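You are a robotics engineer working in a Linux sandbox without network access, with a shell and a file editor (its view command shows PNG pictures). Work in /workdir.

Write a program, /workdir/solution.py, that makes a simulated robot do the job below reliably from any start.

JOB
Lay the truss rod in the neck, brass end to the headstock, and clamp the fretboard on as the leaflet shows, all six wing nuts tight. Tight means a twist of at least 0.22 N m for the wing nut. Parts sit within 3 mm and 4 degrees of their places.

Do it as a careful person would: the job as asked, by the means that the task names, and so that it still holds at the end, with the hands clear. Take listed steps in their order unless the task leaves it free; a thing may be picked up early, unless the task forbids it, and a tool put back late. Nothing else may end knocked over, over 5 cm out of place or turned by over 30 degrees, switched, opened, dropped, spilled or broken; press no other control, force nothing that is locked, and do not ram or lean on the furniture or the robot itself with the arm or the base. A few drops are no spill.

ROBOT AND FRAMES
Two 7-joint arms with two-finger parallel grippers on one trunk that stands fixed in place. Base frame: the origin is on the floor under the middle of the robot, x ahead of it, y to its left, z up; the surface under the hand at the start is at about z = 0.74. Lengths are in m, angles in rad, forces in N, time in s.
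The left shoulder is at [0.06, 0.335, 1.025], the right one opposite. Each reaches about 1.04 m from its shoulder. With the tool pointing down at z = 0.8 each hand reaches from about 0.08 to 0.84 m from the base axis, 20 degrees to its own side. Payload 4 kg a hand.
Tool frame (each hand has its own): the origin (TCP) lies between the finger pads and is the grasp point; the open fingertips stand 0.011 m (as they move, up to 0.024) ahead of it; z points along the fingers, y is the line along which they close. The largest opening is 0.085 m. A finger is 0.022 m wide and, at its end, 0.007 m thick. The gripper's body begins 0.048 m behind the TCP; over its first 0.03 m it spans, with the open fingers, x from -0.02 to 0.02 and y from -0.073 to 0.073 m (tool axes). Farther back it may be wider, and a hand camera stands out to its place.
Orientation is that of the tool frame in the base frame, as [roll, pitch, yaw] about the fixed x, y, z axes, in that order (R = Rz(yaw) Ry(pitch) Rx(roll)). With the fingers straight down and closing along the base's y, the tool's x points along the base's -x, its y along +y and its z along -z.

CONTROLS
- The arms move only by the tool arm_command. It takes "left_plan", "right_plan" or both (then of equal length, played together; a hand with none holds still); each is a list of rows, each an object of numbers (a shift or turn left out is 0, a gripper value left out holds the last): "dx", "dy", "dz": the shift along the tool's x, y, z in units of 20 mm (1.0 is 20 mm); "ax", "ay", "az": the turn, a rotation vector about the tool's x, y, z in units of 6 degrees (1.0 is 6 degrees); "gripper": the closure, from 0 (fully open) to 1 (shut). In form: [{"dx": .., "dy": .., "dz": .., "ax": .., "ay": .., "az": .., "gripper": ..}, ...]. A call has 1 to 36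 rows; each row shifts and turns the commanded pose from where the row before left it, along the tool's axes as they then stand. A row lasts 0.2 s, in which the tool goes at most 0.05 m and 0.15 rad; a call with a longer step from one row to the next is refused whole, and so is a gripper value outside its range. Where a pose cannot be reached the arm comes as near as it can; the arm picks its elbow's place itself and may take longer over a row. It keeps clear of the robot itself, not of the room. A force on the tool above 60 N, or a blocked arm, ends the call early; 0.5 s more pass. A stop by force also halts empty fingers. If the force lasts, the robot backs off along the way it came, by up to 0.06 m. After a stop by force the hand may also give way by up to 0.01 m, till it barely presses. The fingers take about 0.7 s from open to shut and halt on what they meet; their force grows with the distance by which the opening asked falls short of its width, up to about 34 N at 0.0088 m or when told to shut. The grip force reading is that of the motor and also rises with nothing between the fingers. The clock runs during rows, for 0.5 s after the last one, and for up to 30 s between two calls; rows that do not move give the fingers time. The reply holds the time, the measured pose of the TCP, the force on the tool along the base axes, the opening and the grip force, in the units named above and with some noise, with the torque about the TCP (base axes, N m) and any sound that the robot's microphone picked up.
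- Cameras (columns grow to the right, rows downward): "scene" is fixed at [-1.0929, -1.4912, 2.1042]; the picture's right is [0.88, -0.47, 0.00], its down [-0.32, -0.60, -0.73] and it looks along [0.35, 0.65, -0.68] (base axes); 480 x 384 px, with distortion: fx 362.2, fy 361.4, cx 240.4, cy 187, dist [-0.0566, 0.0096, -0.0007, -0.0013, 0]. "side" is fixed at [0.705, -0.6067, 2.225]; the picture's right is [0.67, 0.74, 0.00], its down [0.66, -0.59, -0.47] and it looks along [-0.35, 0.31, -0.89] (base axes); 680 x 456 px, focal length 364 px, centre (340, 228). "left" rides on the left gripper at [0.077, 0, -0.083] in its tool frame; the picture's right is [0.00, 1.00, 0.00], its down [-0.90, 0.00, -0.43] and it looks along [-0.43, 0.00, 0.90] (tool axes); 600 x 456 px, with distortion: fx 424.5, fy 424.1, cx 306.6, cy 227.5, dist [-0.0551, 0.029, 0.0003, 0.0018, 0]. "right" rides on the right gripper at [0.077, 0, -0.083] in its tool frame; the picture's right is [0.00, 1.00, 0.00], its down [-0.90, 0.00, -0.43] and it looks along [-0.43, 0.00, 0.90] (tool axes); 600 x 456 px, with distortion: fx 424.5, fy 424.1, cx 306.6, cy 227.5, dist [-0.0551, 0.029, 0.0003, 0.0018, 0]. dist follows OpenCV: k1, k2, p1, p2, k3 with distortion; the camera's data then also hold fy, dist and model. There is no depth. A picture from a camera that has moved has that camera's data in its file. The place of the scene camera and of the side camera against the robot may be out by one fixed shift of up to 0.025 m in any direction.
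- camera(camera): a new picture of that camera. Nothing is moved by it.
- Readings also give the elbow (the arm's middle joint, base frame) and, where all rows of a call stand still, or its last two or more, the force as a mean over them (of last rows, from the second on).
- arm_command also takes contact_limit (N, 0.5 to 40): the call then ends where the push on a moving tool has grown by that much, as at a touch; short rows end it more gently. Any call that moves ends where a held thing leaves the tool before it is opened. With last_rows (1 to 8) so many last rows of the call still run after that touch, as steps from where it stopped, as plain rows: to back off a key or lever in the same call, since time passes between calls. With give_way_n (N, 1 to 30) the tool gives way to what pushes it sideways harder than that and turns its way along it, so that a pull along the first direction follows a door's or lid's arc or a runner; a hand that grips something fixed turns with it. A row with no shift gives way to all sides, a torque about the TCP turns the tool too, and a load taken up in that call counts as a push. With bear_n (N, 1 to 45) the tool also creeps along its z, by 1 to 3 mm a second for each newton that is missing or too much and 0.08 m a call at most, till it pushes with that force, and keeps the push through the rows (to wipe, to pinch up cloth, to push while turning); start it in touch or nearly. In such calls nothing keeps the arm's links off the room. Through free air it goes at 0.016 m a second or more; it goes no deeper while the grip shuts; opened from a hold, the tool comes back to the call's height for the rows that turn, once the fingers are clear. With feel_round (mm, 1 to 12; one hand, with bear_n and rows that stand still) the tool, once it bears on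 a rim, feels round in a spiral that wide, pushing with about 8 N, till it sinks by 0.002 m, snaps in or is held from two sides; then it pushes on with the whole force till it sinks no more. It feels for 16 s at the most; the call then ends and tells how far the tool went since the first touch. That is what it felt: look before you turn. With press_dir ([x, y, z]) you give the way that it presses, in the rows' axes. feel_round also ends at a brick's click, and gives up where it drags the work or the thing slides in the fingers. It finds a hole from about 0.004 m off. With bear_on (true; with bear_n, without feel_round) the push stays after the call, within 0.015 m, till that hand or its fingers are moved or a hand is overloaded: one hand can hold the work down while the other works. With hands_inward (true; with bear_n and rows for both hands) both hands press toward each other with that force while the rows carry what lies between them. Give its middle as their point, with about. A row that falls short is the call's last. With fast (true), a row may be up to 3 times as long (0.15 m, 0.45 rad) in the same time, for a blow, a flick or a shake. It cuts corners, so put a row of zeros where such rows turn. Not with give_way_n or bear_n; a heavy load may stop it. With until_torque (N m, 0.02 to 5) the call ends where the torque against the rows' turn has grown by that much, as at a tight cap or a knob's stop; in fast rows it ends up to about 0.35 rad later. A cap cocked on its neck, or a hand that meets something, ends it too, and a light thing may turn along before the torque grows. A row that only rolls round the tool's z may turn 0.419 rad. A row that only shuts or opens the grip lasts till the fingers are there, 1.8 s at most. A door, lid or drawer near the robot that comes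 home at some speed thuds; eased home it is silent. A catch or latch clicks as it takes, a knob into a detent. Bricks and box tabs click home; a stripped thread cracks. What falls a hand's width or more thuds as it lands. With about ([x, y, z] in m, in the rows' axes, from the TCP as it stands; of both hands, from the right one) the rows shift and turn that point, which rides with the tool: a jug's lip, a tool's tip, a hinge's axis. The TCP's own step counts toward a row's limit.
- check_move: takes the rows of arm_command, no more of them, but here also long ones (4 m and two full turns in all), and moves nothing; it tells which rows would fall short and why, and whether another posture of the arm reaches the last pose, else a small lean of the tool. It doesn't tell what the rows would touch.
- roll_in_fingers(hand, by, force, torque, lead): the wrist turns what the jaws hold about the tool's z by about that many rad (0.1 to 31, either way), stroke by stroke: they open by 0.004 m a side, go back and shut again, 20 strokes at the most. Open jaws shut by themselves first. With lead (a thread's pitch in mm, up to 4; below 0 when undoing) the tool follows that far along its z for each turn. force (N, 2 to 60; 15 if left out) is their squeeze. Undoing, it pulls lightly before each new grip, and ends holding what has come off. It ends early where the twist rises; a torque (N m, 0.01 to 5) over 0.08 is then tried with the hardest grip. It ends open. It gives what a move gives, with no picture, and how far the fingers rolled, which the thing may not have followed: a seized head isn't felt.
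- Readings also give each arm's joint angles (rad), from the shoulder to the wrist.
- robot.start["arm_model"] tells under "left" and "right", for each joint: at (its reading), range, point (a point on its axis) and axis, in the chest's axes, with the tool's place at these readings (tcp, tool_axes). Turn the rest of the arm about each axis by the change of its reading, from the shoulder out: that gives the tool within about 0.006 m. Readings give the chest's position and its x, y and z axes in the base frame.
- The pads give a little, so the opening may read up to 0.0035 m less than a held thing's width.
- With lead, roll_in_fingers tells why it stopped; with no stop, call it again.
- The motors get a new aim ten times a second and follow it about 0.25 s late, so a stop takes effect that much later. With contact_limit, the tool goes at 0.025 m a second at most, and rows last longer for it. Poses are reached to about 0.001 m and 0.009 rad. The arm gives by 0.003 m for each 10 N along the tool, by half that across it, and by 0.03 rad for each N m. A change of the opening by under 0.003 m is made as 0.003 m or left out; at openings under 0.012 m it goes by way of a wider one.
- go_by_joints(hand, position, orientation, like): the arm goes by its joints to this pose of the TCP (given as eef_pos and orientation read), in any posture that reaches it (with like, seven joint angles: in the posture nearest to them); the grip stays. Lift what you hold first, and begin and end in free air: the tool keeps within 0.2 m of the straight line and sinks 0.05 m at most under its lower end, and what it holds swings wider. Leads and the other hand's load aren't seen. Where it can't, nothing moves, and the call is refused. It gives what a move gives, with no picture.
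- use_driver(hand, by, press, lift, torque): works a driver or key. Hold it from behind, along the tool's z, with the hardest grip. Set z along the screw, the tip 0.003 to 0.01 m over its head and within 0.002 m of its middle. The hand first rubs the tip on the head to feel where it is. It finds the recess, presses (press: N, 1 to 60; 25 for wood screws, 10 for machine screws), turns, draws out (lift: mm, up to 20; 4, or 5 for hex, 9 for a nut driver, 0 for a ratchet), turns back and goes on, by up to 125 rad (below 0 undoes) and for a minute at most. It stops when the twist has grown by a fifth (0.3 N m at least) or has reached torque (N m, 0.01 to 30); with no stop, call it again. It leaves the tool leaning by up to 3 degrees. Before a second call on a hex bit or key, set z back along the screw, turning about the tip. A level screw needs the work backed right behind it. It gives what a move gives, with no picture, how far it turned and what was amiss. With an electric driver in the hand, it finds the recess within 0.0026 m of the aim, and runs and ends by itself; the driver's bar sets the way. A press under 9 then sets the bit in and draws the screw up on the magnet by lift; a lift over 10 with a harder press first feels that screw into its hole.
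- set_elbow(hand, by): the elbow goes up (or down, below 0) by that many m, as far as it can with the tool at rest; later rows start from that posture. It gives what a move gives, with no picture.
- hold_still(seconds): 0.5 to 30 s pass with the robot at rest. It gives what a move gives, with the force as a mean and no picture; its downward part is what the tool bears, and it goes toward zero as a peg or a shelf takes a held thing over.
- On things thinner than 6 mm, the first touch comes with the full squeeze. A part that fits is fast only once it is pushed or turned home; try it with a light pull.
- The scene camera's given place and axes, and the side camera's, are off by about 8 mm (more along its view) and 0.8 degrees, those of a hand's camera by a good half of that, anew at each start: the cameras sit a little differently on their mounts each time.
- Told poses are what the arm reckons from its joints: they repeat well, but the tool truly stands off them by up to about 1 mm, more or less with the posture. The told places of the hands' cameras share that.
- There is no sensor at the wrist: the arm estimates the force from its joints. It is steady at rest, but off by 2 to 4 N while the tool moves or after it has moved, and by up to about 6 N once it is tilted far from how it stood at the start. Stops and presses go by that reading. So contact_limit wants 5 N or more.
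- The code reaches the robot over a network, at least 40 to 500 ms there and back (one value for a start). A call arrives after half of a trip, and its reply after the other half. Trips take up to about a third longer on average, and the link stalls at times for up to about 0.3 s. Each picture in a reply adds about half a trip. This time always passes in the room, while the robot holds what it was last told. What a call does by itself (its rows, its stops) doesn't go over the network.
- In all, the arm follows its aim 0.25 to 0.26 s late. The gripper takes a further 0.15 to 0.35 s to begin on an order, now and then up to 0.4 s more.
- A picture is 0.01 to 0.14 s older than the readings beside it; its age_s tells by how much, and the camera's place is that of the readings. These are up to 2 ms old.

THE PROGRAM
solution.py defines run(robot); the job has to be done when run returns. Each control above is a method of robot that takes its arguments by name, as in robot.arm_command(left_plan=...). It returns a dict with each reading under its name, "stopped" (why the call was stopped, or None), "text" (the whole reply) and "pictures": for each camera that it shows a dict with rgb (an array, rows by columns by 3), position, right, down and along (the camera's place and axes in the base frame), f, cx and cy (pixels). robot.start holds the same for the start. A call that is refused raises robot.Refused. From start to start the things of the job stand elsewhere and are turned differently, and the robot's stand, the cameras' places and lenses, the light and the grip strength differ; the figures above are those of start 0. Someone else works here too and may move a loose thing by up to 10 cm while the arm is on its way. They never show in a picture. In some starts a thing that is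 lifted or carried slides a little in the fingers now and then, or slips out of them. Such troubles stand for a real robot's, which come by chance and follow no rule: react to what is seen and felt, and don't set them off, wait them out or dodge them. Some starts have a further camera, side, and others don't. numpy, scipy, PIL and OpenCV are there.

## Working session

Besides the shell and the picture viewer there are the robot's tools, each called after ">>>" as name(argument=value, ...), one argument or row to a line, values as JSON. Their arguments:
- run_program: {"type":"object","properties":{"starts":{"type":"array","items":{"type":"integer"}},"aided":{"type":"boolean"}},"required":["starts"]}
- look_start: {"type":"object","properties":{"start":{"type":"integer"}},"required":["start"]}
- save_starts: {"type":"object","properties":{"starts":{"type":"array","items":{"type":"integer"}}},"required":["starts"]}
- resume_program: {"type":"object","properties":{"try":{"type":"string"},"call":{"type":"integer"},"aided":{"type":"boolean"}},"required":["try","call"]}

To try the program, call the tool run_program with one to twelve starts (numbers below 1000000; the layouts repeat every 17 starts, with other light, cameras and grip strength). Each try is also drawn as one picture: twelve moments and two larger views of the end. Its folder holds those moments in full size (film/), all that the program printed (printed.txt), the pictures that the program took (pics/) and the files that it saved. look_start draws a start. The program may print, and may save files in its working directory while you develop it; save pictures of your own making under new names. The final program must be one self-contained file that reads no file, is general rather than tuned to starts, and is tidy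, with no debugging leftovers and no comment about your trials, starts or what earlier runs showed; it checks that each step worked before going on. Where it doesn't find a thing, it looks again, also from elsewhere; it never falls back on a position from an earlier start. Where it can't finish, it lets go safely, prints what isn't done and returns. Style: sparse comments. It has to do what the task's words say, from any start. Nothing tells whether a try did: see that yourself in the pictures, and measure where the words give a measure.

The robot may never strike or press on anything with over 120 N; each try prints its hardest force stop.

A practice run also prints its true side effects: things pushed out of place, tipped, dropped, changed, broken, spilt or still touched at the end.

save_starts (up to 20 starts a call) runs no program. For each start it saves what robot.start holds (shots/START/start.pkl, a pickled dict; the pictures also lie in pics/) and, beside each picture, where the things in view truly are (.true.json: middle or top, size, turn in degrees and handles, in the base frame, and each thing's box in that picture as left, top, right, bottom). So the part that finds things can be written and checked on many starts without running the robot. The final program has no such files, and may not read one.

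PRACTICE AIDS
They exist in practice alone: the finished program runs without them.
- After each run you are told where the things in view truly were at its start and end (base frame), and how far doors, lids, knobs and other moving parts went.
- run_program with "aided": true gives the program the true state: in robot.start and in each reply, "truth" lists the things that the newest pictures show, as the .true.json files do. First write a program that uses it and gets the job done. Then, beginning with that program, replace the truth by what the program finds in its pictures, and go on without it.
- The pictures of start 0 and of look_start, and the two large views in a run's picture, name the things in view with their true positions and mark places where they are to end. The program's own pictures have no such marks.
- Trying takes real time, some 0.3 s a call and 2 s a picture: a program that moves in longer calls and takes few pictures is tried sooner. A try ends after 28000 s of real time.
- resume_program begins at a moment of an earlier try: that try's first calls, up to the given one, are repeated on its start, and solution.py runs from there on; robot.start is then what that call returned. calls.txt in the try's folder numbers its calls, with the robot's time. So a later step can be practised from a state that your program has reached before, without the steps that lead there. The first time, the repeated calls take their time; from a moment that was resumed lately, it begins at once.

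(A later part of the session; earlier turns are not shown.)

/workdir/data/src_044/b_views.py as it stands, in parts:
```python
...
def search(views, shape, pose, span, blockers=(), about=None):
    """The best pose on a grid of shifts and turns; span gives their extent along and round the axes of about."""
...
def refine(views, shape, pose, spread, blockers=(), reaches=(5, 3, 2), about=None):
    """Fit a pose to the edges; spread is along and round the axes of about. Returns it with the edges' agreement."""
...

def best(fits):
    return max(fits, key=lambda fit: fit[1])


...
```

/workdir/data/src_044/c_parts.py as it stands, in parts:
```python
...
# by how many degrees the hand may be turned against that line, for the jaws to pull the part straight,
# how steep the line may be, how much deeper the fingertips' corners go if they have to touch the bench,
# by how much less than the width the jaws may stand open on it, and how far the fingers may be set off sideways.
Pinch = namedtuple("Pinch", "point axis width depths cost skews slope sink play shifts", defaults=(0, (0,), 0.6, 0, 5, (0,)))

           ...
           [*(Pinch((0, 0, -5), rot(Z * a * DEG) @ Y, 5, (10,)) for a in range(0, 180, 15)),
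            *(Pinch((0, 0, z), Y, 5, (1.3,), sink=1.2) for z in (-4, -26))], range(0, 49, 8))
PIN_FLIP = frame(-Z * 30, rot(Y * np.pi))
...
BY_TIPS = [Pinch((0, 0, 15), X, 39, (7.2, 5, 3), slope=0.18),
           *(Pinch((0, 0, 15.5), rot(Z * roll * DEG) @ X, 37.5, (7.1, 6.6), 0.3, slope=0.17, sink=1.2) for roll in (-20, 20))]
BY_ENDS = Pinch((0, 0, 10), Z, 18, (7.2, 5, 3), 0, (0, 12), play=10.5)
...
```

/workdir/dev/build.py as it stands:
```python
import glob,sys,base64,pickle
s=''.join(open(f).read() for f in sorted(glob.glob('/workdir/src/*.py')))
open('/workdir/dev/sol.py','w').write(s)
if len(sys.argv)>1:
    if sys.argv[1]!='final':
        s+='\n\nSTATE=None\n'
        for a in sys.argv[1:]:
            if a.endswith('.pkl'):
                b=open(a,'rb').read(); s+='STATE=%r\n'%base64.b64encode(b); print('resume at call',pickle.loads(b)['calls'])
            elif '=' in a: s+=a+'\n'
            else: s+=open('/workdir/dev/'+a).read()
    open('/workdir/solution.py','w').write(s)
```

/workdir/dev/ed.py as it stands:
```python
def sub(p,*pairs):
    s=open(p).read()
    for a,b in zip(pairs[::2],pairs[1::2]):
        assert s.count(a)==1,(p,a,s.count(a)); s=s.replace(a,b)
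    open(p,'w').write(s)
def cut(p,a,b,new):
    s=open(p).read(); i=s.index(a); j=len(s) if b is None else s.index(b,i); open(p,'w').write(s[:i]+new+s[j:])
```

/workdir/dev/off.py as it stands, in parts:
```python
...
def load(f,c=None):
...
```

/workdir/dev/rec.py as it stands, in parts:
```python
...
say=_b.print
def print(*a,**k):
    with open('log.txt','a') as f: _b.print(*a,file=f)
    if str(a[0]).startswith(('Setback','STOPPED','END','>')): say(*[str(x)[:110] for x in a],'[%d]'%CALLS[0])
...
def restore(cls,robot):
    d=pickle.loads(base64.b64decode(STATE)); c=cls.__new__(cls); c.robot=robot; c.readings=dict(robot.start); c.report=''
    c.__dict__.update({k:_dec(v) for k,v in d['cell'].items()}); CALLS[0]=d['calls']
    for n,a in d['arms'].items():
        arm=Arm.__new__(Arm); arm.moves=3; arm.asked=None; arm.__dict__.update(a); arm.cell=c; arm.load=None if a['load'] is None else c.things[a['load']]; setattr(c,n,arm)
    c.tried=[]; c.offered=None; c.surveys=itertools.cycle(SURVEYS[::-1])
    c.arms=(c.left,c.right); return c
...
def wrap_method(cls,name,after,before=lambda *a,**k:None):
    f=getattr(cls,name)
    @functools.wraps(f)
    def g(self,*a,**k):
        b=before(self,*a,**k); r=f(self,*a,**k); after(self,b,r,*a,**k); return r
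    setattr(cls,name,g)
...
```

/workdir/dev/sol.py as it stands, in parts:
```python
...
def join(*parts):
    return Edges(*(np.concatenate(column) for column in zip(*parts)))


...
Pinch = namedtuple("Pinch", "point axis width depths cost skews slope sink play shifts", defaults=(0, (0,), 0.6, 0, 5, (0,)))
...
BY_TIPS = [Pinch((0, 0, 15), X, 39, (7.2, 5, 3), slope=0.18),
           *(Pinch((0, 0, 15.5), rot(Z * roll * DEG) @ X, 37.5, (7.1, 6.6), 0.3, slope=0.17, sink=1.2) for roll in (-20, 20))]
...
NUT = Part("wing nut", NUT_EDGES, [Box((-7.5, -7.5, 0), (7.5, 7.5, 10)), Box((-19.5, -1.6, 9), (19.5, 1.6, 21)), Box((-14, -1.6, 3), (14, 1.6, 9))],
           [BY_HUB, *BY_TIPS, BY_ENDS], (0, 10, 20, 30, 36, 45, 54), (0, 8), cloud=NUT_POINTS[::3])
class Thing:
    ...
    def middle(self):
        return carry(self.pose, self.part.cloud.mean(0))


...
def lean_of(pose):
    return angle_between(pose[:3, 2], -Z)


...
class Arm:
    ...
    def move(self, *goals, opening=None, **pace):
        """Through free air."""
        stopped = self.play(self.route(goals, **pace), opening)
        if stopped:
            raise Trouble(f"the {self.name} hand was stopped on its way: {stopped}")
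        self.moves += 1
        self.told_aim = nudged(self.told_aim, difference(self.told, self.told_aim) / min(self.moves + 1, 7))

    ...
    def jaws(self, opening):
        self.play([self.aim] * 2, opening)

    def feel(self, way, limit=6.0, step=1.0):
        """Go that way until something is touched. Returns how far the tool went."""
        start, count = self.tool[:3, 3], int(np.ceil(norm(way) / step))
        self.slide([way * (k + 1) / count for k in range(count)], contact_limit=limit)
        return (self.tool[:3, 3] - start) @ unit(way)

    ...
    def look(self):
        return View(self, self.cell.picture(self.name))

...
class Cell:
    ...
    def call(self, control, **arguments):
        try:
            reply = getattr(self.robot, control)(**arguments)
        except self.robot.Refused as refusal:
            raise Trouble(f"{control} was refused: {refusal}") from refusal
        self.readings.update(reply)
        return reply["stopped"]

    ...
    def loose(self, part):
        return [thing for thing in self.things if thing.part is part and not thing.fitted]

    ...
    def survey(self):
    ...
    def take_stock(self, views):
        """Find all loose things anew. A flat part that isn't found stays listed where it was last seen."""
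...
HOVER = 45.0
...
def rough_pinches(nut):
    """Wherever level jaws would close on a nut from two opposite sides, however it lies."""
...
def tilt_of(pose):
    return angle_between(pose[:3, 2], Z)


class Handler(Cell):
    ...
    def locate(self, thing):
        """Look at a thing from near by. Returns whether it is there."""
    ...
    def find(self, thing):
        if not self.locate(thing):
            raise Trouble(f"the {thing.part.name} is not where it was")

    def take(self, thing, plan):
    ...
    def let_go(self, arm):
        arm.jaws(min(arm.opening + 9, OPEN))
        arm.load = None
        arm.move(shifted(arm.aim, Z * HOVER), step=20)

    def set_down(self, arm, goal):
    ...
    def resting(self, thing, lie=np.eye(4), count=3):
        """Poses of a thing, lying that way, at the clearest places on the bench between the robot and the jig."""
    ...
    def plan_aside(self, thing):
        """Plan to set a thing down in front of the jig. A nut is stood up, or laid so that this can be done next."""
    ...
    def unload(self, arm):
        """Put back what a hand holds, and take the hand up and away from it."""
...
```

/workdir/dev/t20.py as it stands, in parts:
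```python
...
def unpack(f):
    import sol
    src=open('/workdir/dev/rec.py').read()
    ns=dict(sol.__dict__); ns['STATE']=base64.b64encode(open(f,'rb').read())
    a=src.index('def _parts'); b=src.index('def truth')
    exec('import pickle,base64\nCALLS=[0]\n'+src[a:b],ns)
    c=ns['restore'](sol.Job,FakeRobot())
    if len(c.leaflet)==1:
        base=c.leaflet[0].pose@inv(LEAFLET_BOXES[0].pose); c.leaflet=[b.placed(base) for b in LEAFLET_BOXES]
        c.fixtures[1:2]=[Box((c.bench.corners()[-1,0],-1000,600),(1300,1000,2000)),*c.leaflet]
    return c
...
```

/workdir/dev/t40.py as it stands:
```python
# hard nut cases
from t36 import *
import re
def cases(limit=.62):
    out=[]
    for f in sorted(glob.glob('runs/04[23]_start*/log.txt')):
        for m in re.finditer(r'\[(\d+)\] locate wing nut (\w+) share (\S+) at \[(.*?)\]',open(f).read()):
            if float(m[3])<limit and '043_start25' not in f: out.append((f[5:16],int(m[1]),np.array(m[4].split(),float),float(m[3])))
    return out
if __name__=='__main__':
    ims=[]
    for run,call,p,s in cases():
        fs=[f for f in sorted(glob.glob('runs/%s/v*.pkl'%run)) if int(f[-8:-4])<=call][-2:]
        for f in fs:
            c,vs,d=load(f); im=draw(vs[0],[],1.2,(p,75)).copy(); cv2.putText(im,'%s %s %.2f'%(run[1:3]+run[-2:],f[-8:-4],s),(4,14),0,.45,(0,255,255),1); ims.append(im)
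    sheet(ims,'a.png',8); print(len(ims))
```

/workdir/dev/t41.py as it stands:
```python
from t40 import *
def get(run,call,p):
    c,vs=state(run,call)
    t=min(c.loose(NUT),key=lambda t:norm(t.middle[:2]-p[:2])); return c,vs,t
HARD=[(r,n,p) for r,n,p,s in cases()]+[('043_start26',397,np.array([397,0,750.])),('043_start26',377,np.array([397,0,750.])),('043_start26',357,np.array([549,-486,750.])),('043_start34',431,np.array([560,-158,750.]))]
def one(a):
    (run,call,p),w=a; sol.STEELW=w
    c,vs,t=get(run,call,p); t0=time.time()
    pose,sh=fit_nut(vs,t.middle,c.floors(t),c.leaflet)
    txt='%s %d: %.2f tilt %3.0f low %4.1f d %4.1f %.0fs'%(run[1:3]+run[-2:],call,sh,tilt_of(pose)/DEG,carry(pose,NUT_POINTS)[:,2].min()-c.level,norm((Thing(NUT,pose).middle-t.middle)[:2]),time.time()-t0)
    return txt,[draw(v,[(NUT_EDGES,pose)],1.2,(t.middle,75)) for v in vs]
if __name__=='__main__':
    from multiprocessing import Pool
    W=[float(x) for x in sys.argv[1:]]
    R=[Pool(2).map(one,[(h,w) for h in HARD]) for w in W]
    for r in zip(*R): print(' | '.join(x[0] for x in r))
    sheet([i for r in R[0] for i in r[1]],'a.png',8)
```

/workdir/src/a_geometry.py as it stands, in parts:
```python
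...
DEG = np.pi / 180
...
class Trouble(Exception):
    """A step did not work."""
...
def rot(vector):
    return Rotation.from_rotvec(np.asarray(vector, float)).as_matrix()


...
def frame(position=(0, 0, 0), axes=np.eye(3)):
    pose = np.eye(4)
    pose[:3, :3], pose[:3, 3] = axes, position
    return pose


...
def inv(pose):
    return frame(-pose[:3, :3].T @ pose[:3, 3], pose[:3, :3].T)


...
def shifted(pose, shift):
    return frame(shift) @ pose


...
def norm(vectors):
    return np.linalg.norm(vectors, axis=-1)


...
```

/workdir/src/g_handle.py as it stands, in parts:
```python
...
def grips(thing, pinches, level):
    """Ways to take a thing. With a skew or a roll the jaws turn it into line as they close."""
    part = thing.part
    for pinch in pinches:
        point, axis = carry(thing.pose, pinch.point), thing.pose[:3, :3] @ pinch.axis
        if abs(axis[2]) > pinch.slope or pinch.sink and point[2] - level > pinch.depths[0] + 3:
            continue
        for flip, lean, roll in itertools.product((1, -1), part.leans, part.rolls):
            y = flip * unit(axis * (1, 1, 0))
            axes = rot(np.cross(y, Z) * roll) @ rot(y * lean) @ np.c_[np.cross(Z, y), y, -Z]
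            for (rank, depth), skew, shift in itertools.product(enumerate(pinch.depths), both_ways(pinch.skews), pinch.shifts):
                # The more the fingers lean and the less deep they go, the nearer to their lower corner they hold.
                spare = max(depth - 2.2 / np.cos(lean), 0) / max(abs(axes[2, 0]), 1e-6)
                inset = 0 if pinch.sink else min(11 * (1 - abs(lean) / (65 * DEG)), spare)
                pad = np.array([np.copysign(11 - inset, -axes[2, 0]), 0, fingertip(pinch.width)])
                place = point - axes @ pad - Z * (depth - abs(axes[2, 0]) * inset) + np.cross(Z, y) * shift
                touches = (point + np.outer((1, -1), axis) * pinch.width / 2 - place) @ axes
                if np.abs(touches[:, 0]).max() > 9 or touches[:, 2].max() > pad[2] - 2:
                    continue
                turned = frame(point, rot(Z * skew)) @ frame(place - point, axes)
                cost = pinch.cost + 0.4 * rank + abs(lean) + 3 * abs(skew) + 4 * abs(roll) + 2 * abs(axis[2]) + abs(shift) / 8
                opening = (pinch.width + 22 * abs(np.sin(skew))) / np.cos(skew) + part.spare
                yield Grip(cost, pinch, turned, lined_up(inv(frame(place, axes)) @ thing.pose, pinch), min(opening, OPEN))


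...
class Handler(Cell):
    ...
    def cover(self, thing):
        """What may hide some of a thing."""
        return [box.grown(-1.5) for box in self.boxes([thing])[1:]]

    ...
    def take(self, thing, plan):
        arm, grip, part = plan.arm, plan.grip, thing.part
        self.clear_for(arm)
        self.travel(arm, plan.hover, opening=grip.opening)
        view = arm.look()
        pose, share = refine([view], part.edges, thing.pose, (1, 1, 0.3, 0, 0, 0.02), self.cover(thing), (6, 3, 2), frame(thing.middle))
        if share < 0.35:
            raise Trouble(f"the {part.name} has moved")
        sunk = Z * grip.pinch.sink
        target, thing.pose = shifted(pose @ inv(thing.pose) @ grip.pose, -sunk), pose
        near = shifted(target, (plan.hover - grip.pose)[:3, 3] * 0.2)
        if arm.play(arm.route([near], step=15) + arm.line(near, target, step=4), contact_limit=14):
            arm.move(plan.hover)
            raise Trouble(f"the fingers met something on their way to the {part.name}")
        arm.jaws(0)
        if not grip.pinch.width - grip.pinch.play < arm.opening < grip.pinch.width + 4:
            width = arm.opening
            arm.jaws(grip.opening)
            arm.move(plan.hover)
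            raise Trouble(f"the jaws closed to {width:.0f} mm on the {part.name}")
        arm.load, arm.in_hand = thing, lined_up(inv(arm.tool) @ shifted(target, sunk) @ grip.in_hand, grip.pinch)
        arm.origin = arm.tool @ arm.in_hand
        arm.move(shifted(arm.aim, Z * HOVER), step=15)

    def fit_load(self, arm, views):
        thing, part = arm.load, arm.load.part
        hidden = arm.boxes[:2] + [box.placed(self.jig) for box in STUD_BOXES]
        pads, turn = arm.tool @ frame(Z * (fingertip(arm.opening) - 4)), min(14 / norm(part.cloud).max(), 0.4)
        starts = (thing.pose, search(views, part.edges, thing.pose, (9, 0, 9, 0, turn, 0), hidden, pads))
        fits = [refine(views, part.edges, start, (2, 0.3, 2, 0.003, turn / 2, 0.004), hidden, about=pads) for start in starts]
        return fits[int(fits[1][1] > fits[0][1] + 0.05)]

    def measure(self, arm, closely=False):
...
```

View /workdir/view/a.png

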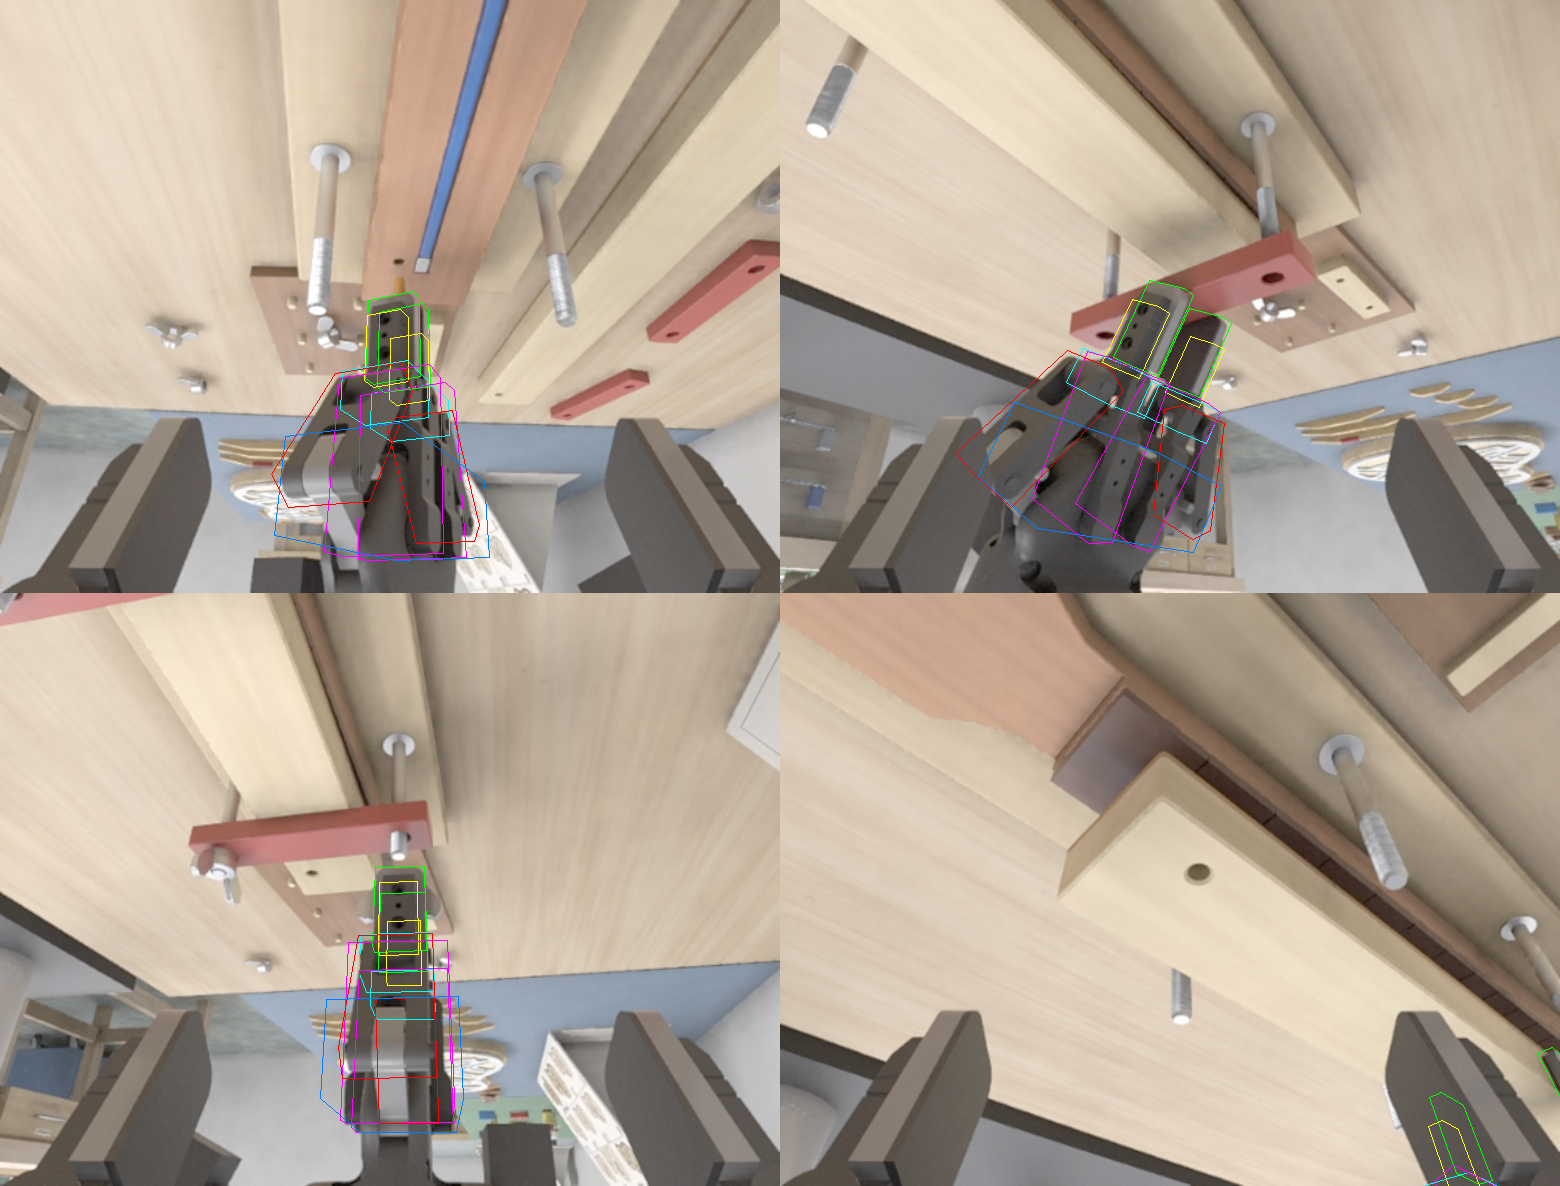

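```bash
cd /workdir; python3 - <<'E'
import sys; sys.path.insert(0,'dev')
from ed import *
cut('src/g_handle.py','        view = arm.look()\n        pose, share = refine([view], part.edges, thing.pose, (1, 1, 0.3','        near = shifted(','''        views, cover, middle = [arm.look()], self.cover(thing), frame(thing.middle)
        starts = thing.pose, search(views, part.edges, thing.pose, (4, 4, 0, 0, 0, 0), cover, middle)
        pose, share = best((refine(views, part.edges, start, (1, 1, 0.3, 0, 0, 0.02), cover, (6, 3, 2), middle) for start in starts), 0.15)
        if share < 0.35:
            raise Trouble(f"the {part.name} has moved")
        target, thing.pose = pose @ inv(thing.pose) @ grip.pose, pose
''')
sub('src/g_handle.py','''        arm.jaws(0)
        if not grip''','''        if grip.pinch.grazes:
            arm.feel(-Z * 6, step=0.5)
        arm.jaws(0)
        if not grip''','shifted(target, sunk) @','target @','pinch.sink and','pinch.grazes and','0 if pinch.sink','0 if pinch.grazes',
'''        fits = [refine(views, part.edges, start, (2, 0.3, 2, 0.003, turn / 2, 0.004), hidden, about=pads) for start in starts]
        return fits[int(fits[1][1] > fits[0][1] + 0.05)]
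''','''        return best((refine(views, part.edges, start, (2, 0.3, 2, 0.003, turn / 2, 0.004), hidden, about=pads) for start in starts), 0.05)
''')
sub('src/b_views.py','''def best(fits):
    return max(fits, key=lambda fit: fit[1])
''','''def best(fits, margin=0.0):
    """The fit that agrees best. A later one has to be better by the margin."""
    return functools.reduce(lambda kept, fit: fit if fit[1] > kept[1] + margin else kept, fits)
''')
sub('src/c_parts.py','''# how steep the line may be, how much deeper the fingertips' corners go if they have to touch the bench,''','''# how steep the line may be, whether the fingertips have to graze the bench,''','slope sink play shifts", defaults=(0, (0,), 0.6, 0, 5, (0,))','slope grazes play shifts", defaults=(0, (0,), 0.6, False, 5, (0,))','(1.3,), sink=1.2)','(1.3,), grazes=True)','slope=0.17, sink=1.2)','slope=0.17, grazes=True)')
s=open('dev/rec.py').read()
s+='''
wrap_method(Arm,'feel',lambda s,b,r,way,*a,**k:k.get('step')==0.5 and print('     grazed after %.1f F %s'%(r,s.force)))
'''
open('dev/rec.py','w').write(s)
E
grep -n "sink" src/*; python3 dev/build.py LAST=13 rec.py runs/044_start35/ck_08.pkl go.py
```

```text
resume at call 340
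```

>>> resume_program(
  try="044_start35",
  call=340,
)

```text
start 35: the program ran to its end; ended at 1966 s after 595 calls; force stops 0; side effects: none; picture: runs/046_start35/film.png
truly, at the start (base frame, m): blue truss rod middle [0.75, 0.329, 0.745], turned -89.0 degrees; slotted rosewood fretboard middle [0.679, 0.37, 0.76], turned -89.0 degrees; long maple caul middle [0.682, -0.139, 0.752], turned -91.0 degrees; brass locating pin middle [0.58, -0.224, 0.766], turned -86.0 degrees; brass locating pin middle [0.584, -0.28, 0.766], turned -86.0 degrees; red clamp bar middle [0.757, 0.01, 0.746], turned 0.0 degrees; red clamp bar middle [0.773, -0.173, 0.746], turned 179.0 degrees; red clamp bar middle [0.781, -0.378, 0.746], turned 164.0 degrees; wing nut middle [0.587, -0.412, 0.748], turned -131.0 degrees; wing nut middle [0.387, -0.269, 0.748], turned 166.0 degrees; wing nut middle [0.516, -0.24, 0.757], turned 133.0 degrees; wing nut middle [0.747, -0.063, 0.75], turned 80.0 degrees; wing nut middle [0.919, -0.142, 0.748], turned -78.0 degrees; neck clamping jig middle [0.557, 0.19, 0.79], turned -90.0 degrees; wing nut board middle [0.534, -0.256, 0.75], turned -86.0 degrees; fretboard rest middle [0.679, 0.37, 0.748], turned -89.0 degrees
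truly, at the end (base frame, m): blue truss rod middle [0.556, 0.114, 0.783], turned -90.0 degrees; slotted rosewood fretboard middle [0.557, 0.106, 0.791], turned -90.0 degrees; long maple caul middle [0.557, 0.106, 0.806], turned -90.0 degrees; red clamp bar middle [0.556, -0.044, 0.824], turned -90.0 degrees; red clamp bar middle [0.557, 0.105, 0.824], turned 90.0 degrees; red clamp bar middle [0.558, 0.255, 0.824], turned 90.0 degrees; wing nut middle [0.587, -0.412, 0.748], turned -131.0 degrees; wing nut middle [0.509, 0.105, 0.841], turned -142.0 degrees; wing nut middle [0.51, 0.255, 0.841], turned -126.0 degrees; short tone bar middle [0.432, -0.608, 0.747], turned 2.0 degrees; long tone bar middle [0.442, -0.652, 0.747], turned -1.0 degrees; red-marked cross brace middle [0.497, -0.698, 0.747], turned 0.0 degrees; hardware board middle [0.562, 0.835, 0.75], turned -90.0 degrees; fretboard rest middle [0.679, 0.37, 0.748], turned -89.0 degrees; wing nut board middle [0.534, -0.256, 0.75], turned -86.0 degrees
Setback: the wing nut slipped out of the fingers. [468]
Setback: the wing nut slipped out of the fingers. [533]
Setback: the jaws closed to 4 mm on the wing nut. [569]
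Setback: the wing nut is not where it was. [722]
END t=1966 calls 935 done [935]
```

```bash
cd /workdir; grep -v "stroke\|in hand" runs/046_start35/log.txt | sed 's/; the commanded.*//' | cut -c1-210
```

```text
## step 8 run_down call 341 t=578
   [349] locate wing nut True share 0.70 at [ 512. -239.  757.] moved 7.1
  [349] take wing nut [ 505.58 -245.33  756.55] yaw 131.7 tilt 90.0 right: width 18 open 30 lean 10 twist 2.0 stretch 441 cost 1.0 -> goal tilt 90 lean 6 twist -0.9
     got width 18.0
  [369] take wing nut [393.26  85.76 748.15] yaw -1.6 tilt 90.0 right: width 38 open 50 lean 54 twist 1.1 stretch 365 cost 2.7 -> goal tilt 0 lean 36 twist 0.7
     grazed after 1.8 F [-2.2 -1.5  2.8]
     got width 38.4
  [392] take wing nut [395.72   1.09 739.88] yaw 27.7 tilt 0.0 right: width 17 open 29 lean 0 twist -0.3 stretch 478 cost 0.5 -> goal tilt 0 lean 0 twist -0.1
     got width 16.8
## step 9 run_down call 431 t=807
   [437] locate wing nut True share 0.81 at [754. -60. 747.] moved 10.1
  [437] take wing nut [746.59 -57.37 751.54] yaw 68.8 tilt 119.7 left: width 39 ROUGH open 51 lean 20 twist 0.0 stretch 696 cost 2.6 -> goal tilt 90 lean 50 twist 1.7
     got width 39.3
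  [457] take wing nut [399.19  88.12 748.21] yaw -1.5 tilt 90.0 right: width 38 open 50 lean 54 twist 1.1 stretch 371 cost 2.8 -> goal tilt 0 lean 36 twist 0.8
     grazed after 1.3 F [ 0.1 -0.4  2. ]
     got width 38.4
   [468] stopped: stopped in row 15 (right hand): the held thing left the tool
Setback: the wing nut slipped out of the fingers.
   [498] stock boar(538,-256,746) nut(589,-414,751) nut(385,-4,751) nut(921,-142,751) nut(383,-388,751) nut(388,-270,751)
   [504] locate wing nut True share 0.67 at [386.   4. 748.] moved 8.4
  [504] take wing nut [393.48   5.5  752.57] yaw -84.9 tilt 120.8 right: width 39 ROUGH open 51 lean 20 twist -0.9 stretch 393 cost 1.5 -> goal tilt 90 lean 11 twist 0.6
     got width 38.7
  [524] take wing nut [398.51  87.13 748.29] yaw -2.2 tilt 90.0 right: width 38 open 50 lean 54 twist 1.1 stretch 367 cost 2.7 -> goal tilt 0 lean 36 twist 0.8
     grazed after 2.2 F [-2.8 -2.1  1.1]
   [533] stopped: stopped in row 5 (right hand): the held thing left the tool
Setback: the wing nut slipped out of the fingers.
   [551] stock boar(538,-256,746) nut(589,-413,751) nut(389,-271,751) nut(382,-386,751) nut(921,-143,751) nut(389,60,751)
  [559] take wing nut [385.2   70.74 748.08] yaw 12.2 tilt 90.0 right: width 38 open 50 lean 54 twist 1.4 stretch 415 cost 2.6 -> goal tilt 0 lean 36 twist 0.7
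     grazed after 1.2 F [-1.   0.5  2.7]
Setback: the jaws closed to 4 mm on the wing nut.
   [599] stock boar(538,-256,746) nut(588,-414,751) nut(391,88,751) nut(920,-142,751) nut(383,-388,751) nut(387,-270,751)
  [607] take wing nut [390.47  86.97 739.94] yaw 88.6 tilt 0.0 right: width 17 open 29 lean 0 twist 0.6 stretch 538 cost 0.6 -> goal tilt 0 lean 0 twist 0.0
     got width 16.8
## step 10 run_down call 646 t=1233
  [652] take wing nut [ 385.19 -279.26  748.35] yaw 167.6 tilt 90.0 left: width 39 open 51 lean 54 twist 1.1 stretch 521 cost 2.3 -> goal tilt 0 lean 36 twist 0.6
     got width 38.7
  [674] take wing nut [395.44  -1.68 739.62] yaw 178.0 tilt 0.0 left: width 17 open 29 lean 0 twist 2.4 stretch 478 cost 0.8 -> goal tilt 0 lean 0 twist 0.1
     got width 16.8
## step 11 run_down call 714 t=1419
   [722] locate wing nut False share 0.00 at [ 920. -142.  751.] moved 0.0
Setback: the wing nut is not where it was.
   [740] stock boar(538,-256,746) nut(589,-413,751) nut(836,-153,751) nut(382,-386,751)
  [746] take wing nut [ 843.84 -154.56  748.65] yaw -117.9 tilt 90.0 right: width 26 ROUGH open 38 lean 21 twist 1.3 stretch 713 cost 4.7 -> goal tilt 90 lean 39 twist 2.4
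     got width 10.8
   [766] locate wing nut True share 0.82 at [390.  66. 748.] moved 12.6
  [766] take wing nut [384.79  72.82 748.08] yaw 38.2 tilt 90.0 left: width 18 open 30 lean 10 twist 1.7 stretch 421 cost 1.3 -> goal tilt 90 lean 8 twist 2.5
     got width 17.7
  [784] take wing nut [398.89  84.91 748.34] yaw -2.1 tilt 90.0 right: width 38 open 50 lean 54 twist 1.1 stretch 367 cost 2.7 -> goal tilt 0 lean 36 twist 0.8
     grazed after 2.8 F [-2.  -1.1  3.1]
     got width 38.1
   [807] locate wing nut True share 0.85 at [400.  -8. 748.] moved 8.9
  [807] take wing nut [399.92  -8.4  739.8 ] yaw 109.5 tilt 0.0 left: width 17 open 29 lean 0 twist 0.4 stretch 486 cost 0.6 -> goal tilt 0 lean 0 twist 0.1
     got width 16.8
## step 12 run_down call 844 t=1736
  [852] take wing nut [ 391.33 -384.72  748.02] yaw -76.1 tilt 90.0 right: width 39 open 51 lean 0 twist 0.4 stretch 325 cost 0.8 -> goal tilt 90 lean 0 twist 0.7
     got width 38.7
  [872] take wing nut [392.12  86.45 748.03] yaw -0.1 tilt 90.0 right: width 38 open 50 lean 54 twist 1.2 stretch 370 cost 2.6 -> goal tilt 0 lean 36 twist 0.7
     grazed after 0.4 F [-1.3 -2.3  3.2]
     got width 38.4
  [895] take wing nut [395.13   1.58 740.03] yaw 27.2 tilt 0.0 left: width 17 open 29 lean 0 twist -1.3 stretch 475 cost 0.6 -> goal tilt 0 lean 0 twist -0.2
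     got width 16.8
END t=1966 calls 935 done
```

```bash
cd /workdir; cat > dev/gstat2.py <<'E'
import glob,re,sys
for f in sorted(sum((glob.glob('runs/%s_start*/log.txt'%p) for p in sys.argv[1:]),[]),key=lambda f:int(f.split('start')[1][:-8])):
    L=open(f).read().split('\n'); S={}
    for i,l in enumerate(L):
        m=re.search(r'take (.*?) \[(.*?)\] yaw (\S+) tilt (\S+) (\w+): width (\d+)( ROUGH)? open \d+ lean (\d+)',l)
        if not m: continue
        res='.'
        for n in L[i+1:i+9]:
            if 'take ' in n or n.startswith('##'): break
            if n.startswith('Setback'): res='S' if 'slipped' in n else 'C' if 'closed' in n else 'm'; break
            q=re.search(r'slid (\S+)',n)
            if q and float(q[1])>(4 if m[1] in('pin','wing nut','clamp bar') else 7) and 'views' in n and res=='.': res='s'
        key='firm' if m[1]!='wing nut' or m[6] in('17','18') and not m[7] else 'rough' if m[7] else m[6]
        S[key]=S.get(key,'')+res
    print(f[5:16],' '.join('%s %-*s'%(k,w,S.get(k,'')) for k,w in (('firm',26),('38',10),('39',9),('rough',3))))
E
python3 dev/gstat2.py 042 043 044 046
```

```text
042_start18 firm ...s...........            38 ...        39 ...C      rough    
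043_start18 firm ...............            38 ....       39 ...       rough .. 
042_start19 firm ............m...           38 .S.        39 ......    rough    
042_start20 firm ...s..SS....C....C         38 C..        39 ..S.      rough    
043_start20 firm .s...............          38 .S.S..     39 ...       rough ...
042_start21 firm ......s...m.....           38 ...        39 ....      rough    
042_start24 firm .............C.C..         38 ...        39 ....      rough    
042_start25 firm ........m..C.....          38 ...        39 ...       rough    
043_start25 firm m                          38            39           rough    
044_start25 firm .....m...........          38 ....       39 ....      rough    
042_start26 firm ....s..s.....              38 ...        39 S..SCC    rough    
043_start26 firm ..........                 38            39           rough C. 
044_start26 firm ...ss...........           38 ..S.       39 ...       rough .. 
042_start27 firm ...............            38 .          39 .....     rough    
042_start28 firm .......C....C....CCCC      38 ...        39 ..        rough    
043_start28 firm ...ss..s...........        38 ....       39 ..        rough .  
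042_start29 firm S..s.............          38 ...        39 .S...     rough    
043_start30 firm ...............            38 .          39 .m...     rough    
043_start31 firm ...s...s..m....            38 .          39 ....      rough .S 
043_start32 firm .......s..........         38 ....       39 ..        rough    
043_start33 firm ....m.....S......          38 .....      39 m...      rough .  
043_start34 firm .s.............            38 CC...      39 .S..      rough    
044_start34 firm m.......s........          38 S...       39 ..S.      rough    
044_start35 firm .S..s.s...........         38 .Cmmm...C  39 .m        rough ...
046_start35 firm .......                    38 .SSC..     39 ..        rough ...
044_start36 firm ...s...s..S.....           38 SS.S.      39 .....     rough S. 
044_start37 firm m................          38 ....       39 m.        rough ...
044_start38 firm ...s............           38 ...        39 ....      rough    
044_start39 firm .......S.........          38 C.         39 .....S    rough S  
044_start40 firm ......m.........           38 .          39 .....     rough    
044_start41 firm ...s............           38 ...        39 ....      rough    
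044_start42 firm .............S.S...        38 S..S.      39 ....      rough .  
044_start43 firm ................           38 ...C.      39 ...       rough .. 
```

```bash
cd /workdir; cat > dev/x4.py <<'E'
def run(robot):
    import traceback
    job=restore(Job,robot)
    try:
        nut=min(job.loose(NUT),key=lambda t:t.middle[0]); R={}
        job.find(nut)
        trials=[z for _ in range(3) for z in ZS]
        for guard in range(len(trials)*3):
            if not trials: break
            z=trials[0]
            try:
                if not job.locate(nut):
                    job.take_stock(job.survey()); nut=min(job.loose(NUT),key=lambda t:norm(t.middle[:2]-(400,50))); job.find(nut)
                P=[Pinch((0,0,z),rot(Z*roll*DEG)@X,37.5,(7.1,6.6),.3,slope=.17,grazes=True) for roll in(-20,20)]
                plan=job.plan(nut,job.resting(nut),P) if abs(tilt_of(nut.pose)-np.pi/2)<.1 else None
                if not plan:
                    lying=job.resting(nut,frame(Y*10,rot(X*np.pi/2)),2); up=job.resting(nut)
                    later=[(p.cost,k) for k,pose in enumerate(lying) for p in [job.plan(nut,up,BY_TIPS,start=pose)] if p]
                    turned=frame(Z*10,rot(Z*np.pi))@frame(-Z*10)
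                    p=next(filter(None,(job.plan(nut,[lying[k],lying[k]@turned],NUT.pinches+rough_pinches(nut)) for _,k in sorted(later)[:6])))
                    job.take(nut,p); job.set_down(p.arm,p.goal); continue
                trials.pop(0); arm=plan.arm; roll=np.arcsin(nut.pose[2,0])/DEG
                try:
                    job.take(nut,plan); w=[arm.opening]
                    for _ in range(2): job.call('hold_still',seconds=5); w.append(arm.opening)
                    res='%.0f:'%roll+'/'.join('%.1f'%x for x in w)
                    if w[-1]>33:
                        arm.move(shifted(arm.aim,-Z*(HOVER-3)),step=15); arm.feel(-Z*6)
                    job.let_go(arm)
                except Trouble as t:
                    res='%.0f:'%roll+str(t)[4:24]; job.unload(arm)
                R.setdefault(z,[]).append('%s%.0f '%(arm.name[0],lean_of(plan.grip.pose)/DEG)+res)
            except Trouble as t:
                print('trouble',t)
                for a in job.arms: job.unload(a)
    except Exception: say(traceback.format_exc()[-600:])
    for z in R: say(z,' | '.join(R[z]))
E
python3 dev/build.py "ZS=(11.5,13,14.5,16,17.5,19,20.5)" rec.py runs/044_start41/ck_08.pkl x4.py
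```

```text
resume at call 295
```

>>> resume_program(
  try="044_start41",
  call=295,
)

```text
start 41: the program ran to its end; ended at 2762 s after 1144 calls; force stops 0; side effects: none; picture: runs/047_start41/film.png
truly, at the start (base frame, m): blue truss rod middle [0.74, 0.205, 0.745], turned -91.0 degrees; slotted rosewood fretboard middle [0.681, 0.29, 0.76], turned -90.0 degrees; long maple caul middle [0.686, -0.235, 0.752], turned -88.0 degrees; brass locating pin middle [0.6, -0.342, 0.766], turned -90.0 degrees; brass locating pin middle [0.6, -0.398, 0.766], turned -90.0 degrees; red clamp bar middle [0.754, -0.118, 0.746], turned -3.0 degrees; red clamp bar middle [0.839, -0.243, 0.746], turned -89.0 degrees; red clamp bar middle [0.503, -0.522, 0.746], turned -88.0 degrees; wing nut middle [0.309, -0.333, 0.748], turned 27.0 degrees; wing nut middle [0.399, -0.083, 0.748], turned 151.0 degrees; wing nut middle [0.674, -0.524, 0.748], turned -59.0 degrees; wing nut middle [0.783, -0.369, 0.748], turned 70.0 degrees; wing nut middle [0.791, -0.303, 0.748], turned 160.0 degrees; wing nut middle [0.91, -0.29, 0.748], turned -156.0 degrees; neck clamping jig middle [0.557, 0.09, 0.79], turned -90.0 degrees; fretboard rest middle [0.681, 0.29, 0.748], turned -90.0 degrees
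truly, at the end (base frame, m): blue truss rod middle [0.557, 0.014, 0.783], turned -90.0 degrees; slotted rosewood fretboard middle [0.556, 0.005, 0.791], turned -90.0 degrees; long maple caul middle [0.557, 0.005, 0.806], turned -90.0 degrees; red clamp bar middle [0.557, -0.145, 0.824], turned -90.0 degrees; red clamp bar middle [0.557, 0.005, 0.824], turned -90.0 degrees; red clamp bar middle [0.557, 0.155, 0.824], turned -90.0 degrees; wing nut middle [0.395, 0.098, 0.748], turned -2.0 degrees; wing nut middle [0.399, -0.083, 0.748], turned 151.0 degrees; wing nut middle [0.674, -0.524, 0.748], turned -59.0 degrees; wing nut middle [0.783, -0.369, 0.748], turned 70.0 degrees; wing nut middle [0.791, -0.303, 0.748], turned 160.0 degrees; wing nut middle [0.91, -0.29, 0.748], turned -156.0 degrees; neck clamping jig middle [0.557, 0.09, 0.79], turned -90.0 degrees; short tone bar middle [0.432, -0.708, 0.747], turned 2.0 degrees; short brace middle [0.567, -0.664, 0.745], turned 0.0 degrees; long tone bar middle [0.442, -0.752, 0.747], turned -1.0 degrees
```

```bash
cd /workdir; cat runs/047_start41/printed.txt | head -20; grep -v "stroke\|in hand" runs/047_start41/log.txt | sed 's/; the commanded.*//' | cut -c1-170 | head -24;  grep -c "take" runs/047_start41/log.txt; grep -o "width [0-9]* \(ROUGH\)\?open" runs/047_start41/log.txt | sort | uniq -c
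```

```text
  [309] take wing nut [ 304.7  -324.19  748.04] yaw 26.6 tilt 90.0 left: width 39 open 51 lean 10 twist -0.1 stretch 664 cost 1.1 -> goal tilt 90 lean 10 twist 1.1
     got width 38.7
  [329] take wing nut [393.76 110.38 748.21] yaw 0.7 tilt 90.0 left: width 18 open 30 lean 10 twist -0.7 stretch 367 cost 1.0 -> goal tilt 90 lean 10 twist -0.5
     got width 17.5
  [347] take wing nut [400.06 108.77 748.23] yaw -0.5 tilt 90.0 left: width 18 open 30 lean 10 twist -0.5 stretch 464 cost 0.9 -> goal tilt 90 lean 7 twist -0.7
     got width 17.5
  [365] take wing nut [395.07 108.75 748.38] yaw -1.8 tilt 90.0 left: width 18 open 30 lean 10 twist -0.7 stretch 367 cost 0.9 -> goal tilt 90 lean 8 twist -0.6
     got width 17.5
  [383] take wing nut [400.13 108.21 748.38] yaw 1.7 tilt 90.0 left: width 18 open 30 lean 10 twist -0.6 stretch 463 cost 0.9 -> goal tilt 90 lean 7 twist -0.7
     got width 17.5
  [401] take wing nut [395.28 108.73 748.21] yaw -3.6 tilt 90.0 left: width 18 open 30 lean 10 twist -0.6 stretch 366 cost 0.9 -> goal tilt 90 lean 8 twist -0.6
     got width 17.5
  [419] take wing nut [399.13 108.51 748.17] yaw -0.6 tilt 90.0 left: width 18 open 30 lean 10 twist -0.5 stretch 463 cost 0.9 -> goal tilt 90 lean 8 twist -0.7
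     got width 17.5
  [437] take wing nut [394.23 108.04 748.41] yaw -1.7 tilt 90.0 left: width 18 open 30 lean 10 twist -0.7 stretch 367 cost 0.9 -> goal tilt 90 lean 9 twist -0.5
     got width 17.5
  [455] take wing nut [400.62 108.61 748.36] yaw 0.6 tilt 90.0 left: width 18 open 30 lean 10 twist -0.5 stretch 464 cost 0.9 -> goal tilt 90 lean 7 twist -0.7
     got width 17.5
  [473] take wing nut [394.96 108.54 748.31] yaw -1.2 tilt 90.0 left: width 18 open 30 lean 10 twist -0.7 stretch 368 cost 1.0 -> goal tilt 90 lean 9 twist -0.5
     got width 17.5
  [491] take wing nut [400.25 108.6  748.26] yaw 0.6 tilt 90.0 left: width 18 open 30 lean 10 twist -0.5 stretch 464 cost 0.9 -> goal tilt 90 lean 7 twist -0.7
     got width 17.5
  [509] take wing nut [395.01 108.12 748.21] yaw -1.7 tilt 90.0 left: width 18 open 30 lean 10 twist -0.7 stretch 367 cost 1.0 -> goal tilt 90 lean 9 twist -0.5
     got width 17.5
63
     62 width 18 open
      1 width 39 open
```

```bash
cd /workdir; cat > dev/t51.py <<'E'
from t41 import *
# roll of relaid nuts versus how they were set down
import collections
for f in sorted(sum((glob.glob('runs/%s_start*/log.txt'%p) for p in sys.argv[1:]),[])):
    T=[m for m in re.finditer(r'\[(\d+)\] take wing nut \[(.*?)\] yaw (\S+) tilt (\S+) (\w+): width (\d+)( ROUGH)? open \d+ lean (\d+).*goal tilt (\d+) lean (\d+)',open(f).read())]
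    V=sorted(glob.glob(f[:-7]+'v*.pkl'))
    def roll(m):
        v=next(v for v in V if int(v[-8:-4])>int(m[1])); p=np.array(m[2].split(),float)
        q=min((q for n,q,_ in pickle.load(open(v,'rb'))['things'] if n=='wing nut'),key=lambda q:norm(q[:3,3]-p)); return np.arcsin(q[2,0])/DEG
    out=[]
    for a,b in zip(T,T[1:]):
        if a[9]=='90' and int(b[1])-int(a[1])<26: out.append('%s%s%s l%s>%s r%.0f>%.0f%s'%(a[5][0],a[6],'R' if a[7] else '',a[8],a[10],roll(a),roll(b),'' if b[4]=='90.0' else ' t'+b[4]))
    print(f[5:16],' | '.join(out[:8]))
E
python3 dev/t51.py 044 047
```

```text
044_start25 r39 l30>30 r-1>17 | r39 l0>0 r-0>-19 | r18 l10>11 r-1>21
044_start26 r39R l0>55 r0>-18 | r34R l0>0 r-17>-21 | r18 l10>11 r-21>21 | r18 l10>9 r1>20 | r39 l30>30 r0>20
044_start34 r18 l20>1 r19>19 | r39 l0>0 r1>-17 | r18 l0>1 r-1>18 | r39 l0>0 r-0>-20
044_start35 r18 l10>4 r-14>20 | l39R l20>49 r0>21 | r18 l10>5 r-15>21 | r38R l45>45 r-1>20 | r18 l0>2 r-2>17 | r39R l30>4 r1>23
044_start36 r18 l0>0 r0>-17 | l39R l10>20 r1>-19 | r39 l0>0 r-0>20
044_start37 l18 l36>13 r23>-18 | r39R l10>10 r0>-18 | r31R l36>36 r-0>-18 | r21R l20>1 r19>17 | l18 l10>7 r17>-17
044_start38 l18 l30>11 r19>18 | r39 l10>10 r-1>20 | r18 l10>11 r-1>20
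044_start39 l39 l0>0 r-2>18 | l18 l10>6 r-16>17
044_start40 r18 l10>10 r-0>19
044_start41 r18 l10>11 r1>-17 | r39 l10>10 r-1>20 | r18 l30>29 r-1>20
044_start42 r39 l30>30 r0>17 | r18 l10>8 r18>-19 | r39 l0>0 r-0>-18 | l39R l20>10 r0>-19
044_start43 r39R l0>55 r0>19 | r35R l0>0 r-16>-19 | r18 l10>10 r0>19 | r39 l30>30 r-0>17 | r18 l20>1 r19>-19
047_start41 l39 l10>10 r-2>20 | l18 l10>10 r20>-17 | l18 l10>7 r-17>18 | l18 l10>8 r18>-17 | l18 l10>7 r-17>18 | l18 l10>8 r18>-18 | l18 l10>8 r-18>19 | l18 l10>9 r19>-17
```

```bash
cd /workdir; python3 - <<'E'
import sys; sys.path.insert(0,'dev')
from ed import *
sub('dev/x4.py','P=[Pinch((0,0,z),','P=[Pinch((0,0,15.5),','''                trials.pop(0); arm=plan.arm;''','''                d=nut.pose[:3,2]*(z-15.5); plan=plan._replace(hover=shifted(plan.hover,d),grip=plan.grip._replace(pose=shifted(plan.grip.pose,d),in_hand=inv(shifted(plan.grip.pose,d))@plan.grip.pose@plan.grip.in_hand))
                trials.pop(0); arm=plan.arm;''','len(trials)*3','len(trials)*2+5')
E
python3 dev/build.py "ZS=(11.5,13,14.5,16,17.5,19,20.5)" rec.py runs/044_start41/ck_08.pkl x4.py
```

```text
resume at call 295
```

>>> resume_program(
  try="044_start41",
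  call=295,
)

```text
start 41: the program ran to its end; ended at 836 s after 157 calls; force stops 0; side effects: none; picture: runs/048_start41/film.png
truly, at the start (base frame, m): blue truss rod middle [0.74, 0.205, 0.745], turned -91.0 degrees; slotted rosewood fretboard middle [0.681, 0.29, 0.76], turned -90.0 degrees; long maple caul middle [0.686, -0.235, 0.752], turned -88.0 degrees; brass locating pin middle [0.6, -0.342, 0.766], turned -90.0 degrees; brass locating pin middle [0.6, -0.398, 0.766], turned -90.0 degrees; red clamp bar middle [0.754, -0.118, 0.746], turned -3.0 degrees; red clamp bar middle [0.839, -0.243, 0.746], turned -89.0 degrees; red clamp bar middle [0.503, -0.522, 0.746], turned -88.0 degrees; wing nut middle [0.309, -0.333, 0.748], turned 27.0 degrees; wing nut middle [0.399, -0.083, 0.748], turned 151.0 degrees; wing nut middle [0.674, -0.524, 0.748], turned -59.0 degrees; wing nut middle [0.783, -0.369, 0.748], turned 70.0 degrees; wing nut middle [0.791, -0.303, 0.748], turned 160.0 degrees; wing nut middle [0.91, -0.29, 0.748], turned -156.0 degrees; neck clamping jig middle [0.557, 0.09, 0.79], turned -90.0 degrees; fretboard rest middle [0.681, 0.29, 0.748], turned -90.0 degrees
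truly, at the end (base frame, m): slotted rosewood fretboard middle [0.556, 0.005, 0.791], turned -90.0 degrees; long maple caul middle [0.557, 0.005, 0.806], turned -90.0 degrees; red clamp bar middle [0.557, -0.145, 0.824], turned -90.0 degrees; red clamp bar middle [0.557, 0.005, 0.824], turned -90.0 degrees; red clamp bar middle [0.557, 0.155, 0.824], turned -90.0 degrees; wing nut middle [0.397, 0.127, 0.75], turned 86.0 degrees; wing nut middle [0.399, -0.083, 0.748], turned 151.0 degrees; wing nut middle [0.674, -0.524, 0.748], turned -59.0 degrees; wing nut middle [0.783, -0.369, 0.748], turned 70.0 degrees; wing nut middle [0.791, -0.303, 0.748], turned 160.0 degrees; wing nut middle [0.91, -0.29, 0.748], turned -156.0 degrees; neck clamping jig middle [0.557, 0.09, 0.79], turned -90.0 degrees; short tone bar middle [0.432, -0.708, 0.747], turned 2.0 degrees; short brace middle [0.567, -0.664, 0.745], turned 0.0 degrees; long tone bar middle [0.442, -0.752, 0.747], turned -1.0 degrees; short brace middle [0.587, -0.708, 0.745], turned 3.0 degrees
Traceback (most recent call last):
  File "solution.py", line 2056, in run
    p=next(filter(None,(job.plan(nut,[lying[k],lying[k]@turned],NUT.pinches+rough_pinches(nut)) for _,k in sorted(later)[:6])))
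StopIteration

11.5 r54 20:38.4/38.4/38.4
13 r54 19:38.0/38.0/38.0
14.5 r54 20:38.0/38.0/38.0
16 r54 20:jaws closed to 4 mm
```

```bash
cd /workdir; python3 - <<'E'
import sys; sys.path.insert(0,'dev')
from ed import *
sub('dev/x4.py','''for _,k in sorted(later)[:6])))''','''for _,k in sorted(later)[:2])),None) or next(filter(None,(job.plan(nut,[q,q@turned]) for q in lying)),None) or job.plan_aside(nut)''','len(trials)*2+5','len(trials)*3+5')
E
python3 dev/build.py "ZS=(8.5,10,11.5,13,14.5,15.5)" rec.py runs/044_start41/ck_08.pkl x4.py
```

```text
resume at call 295
```

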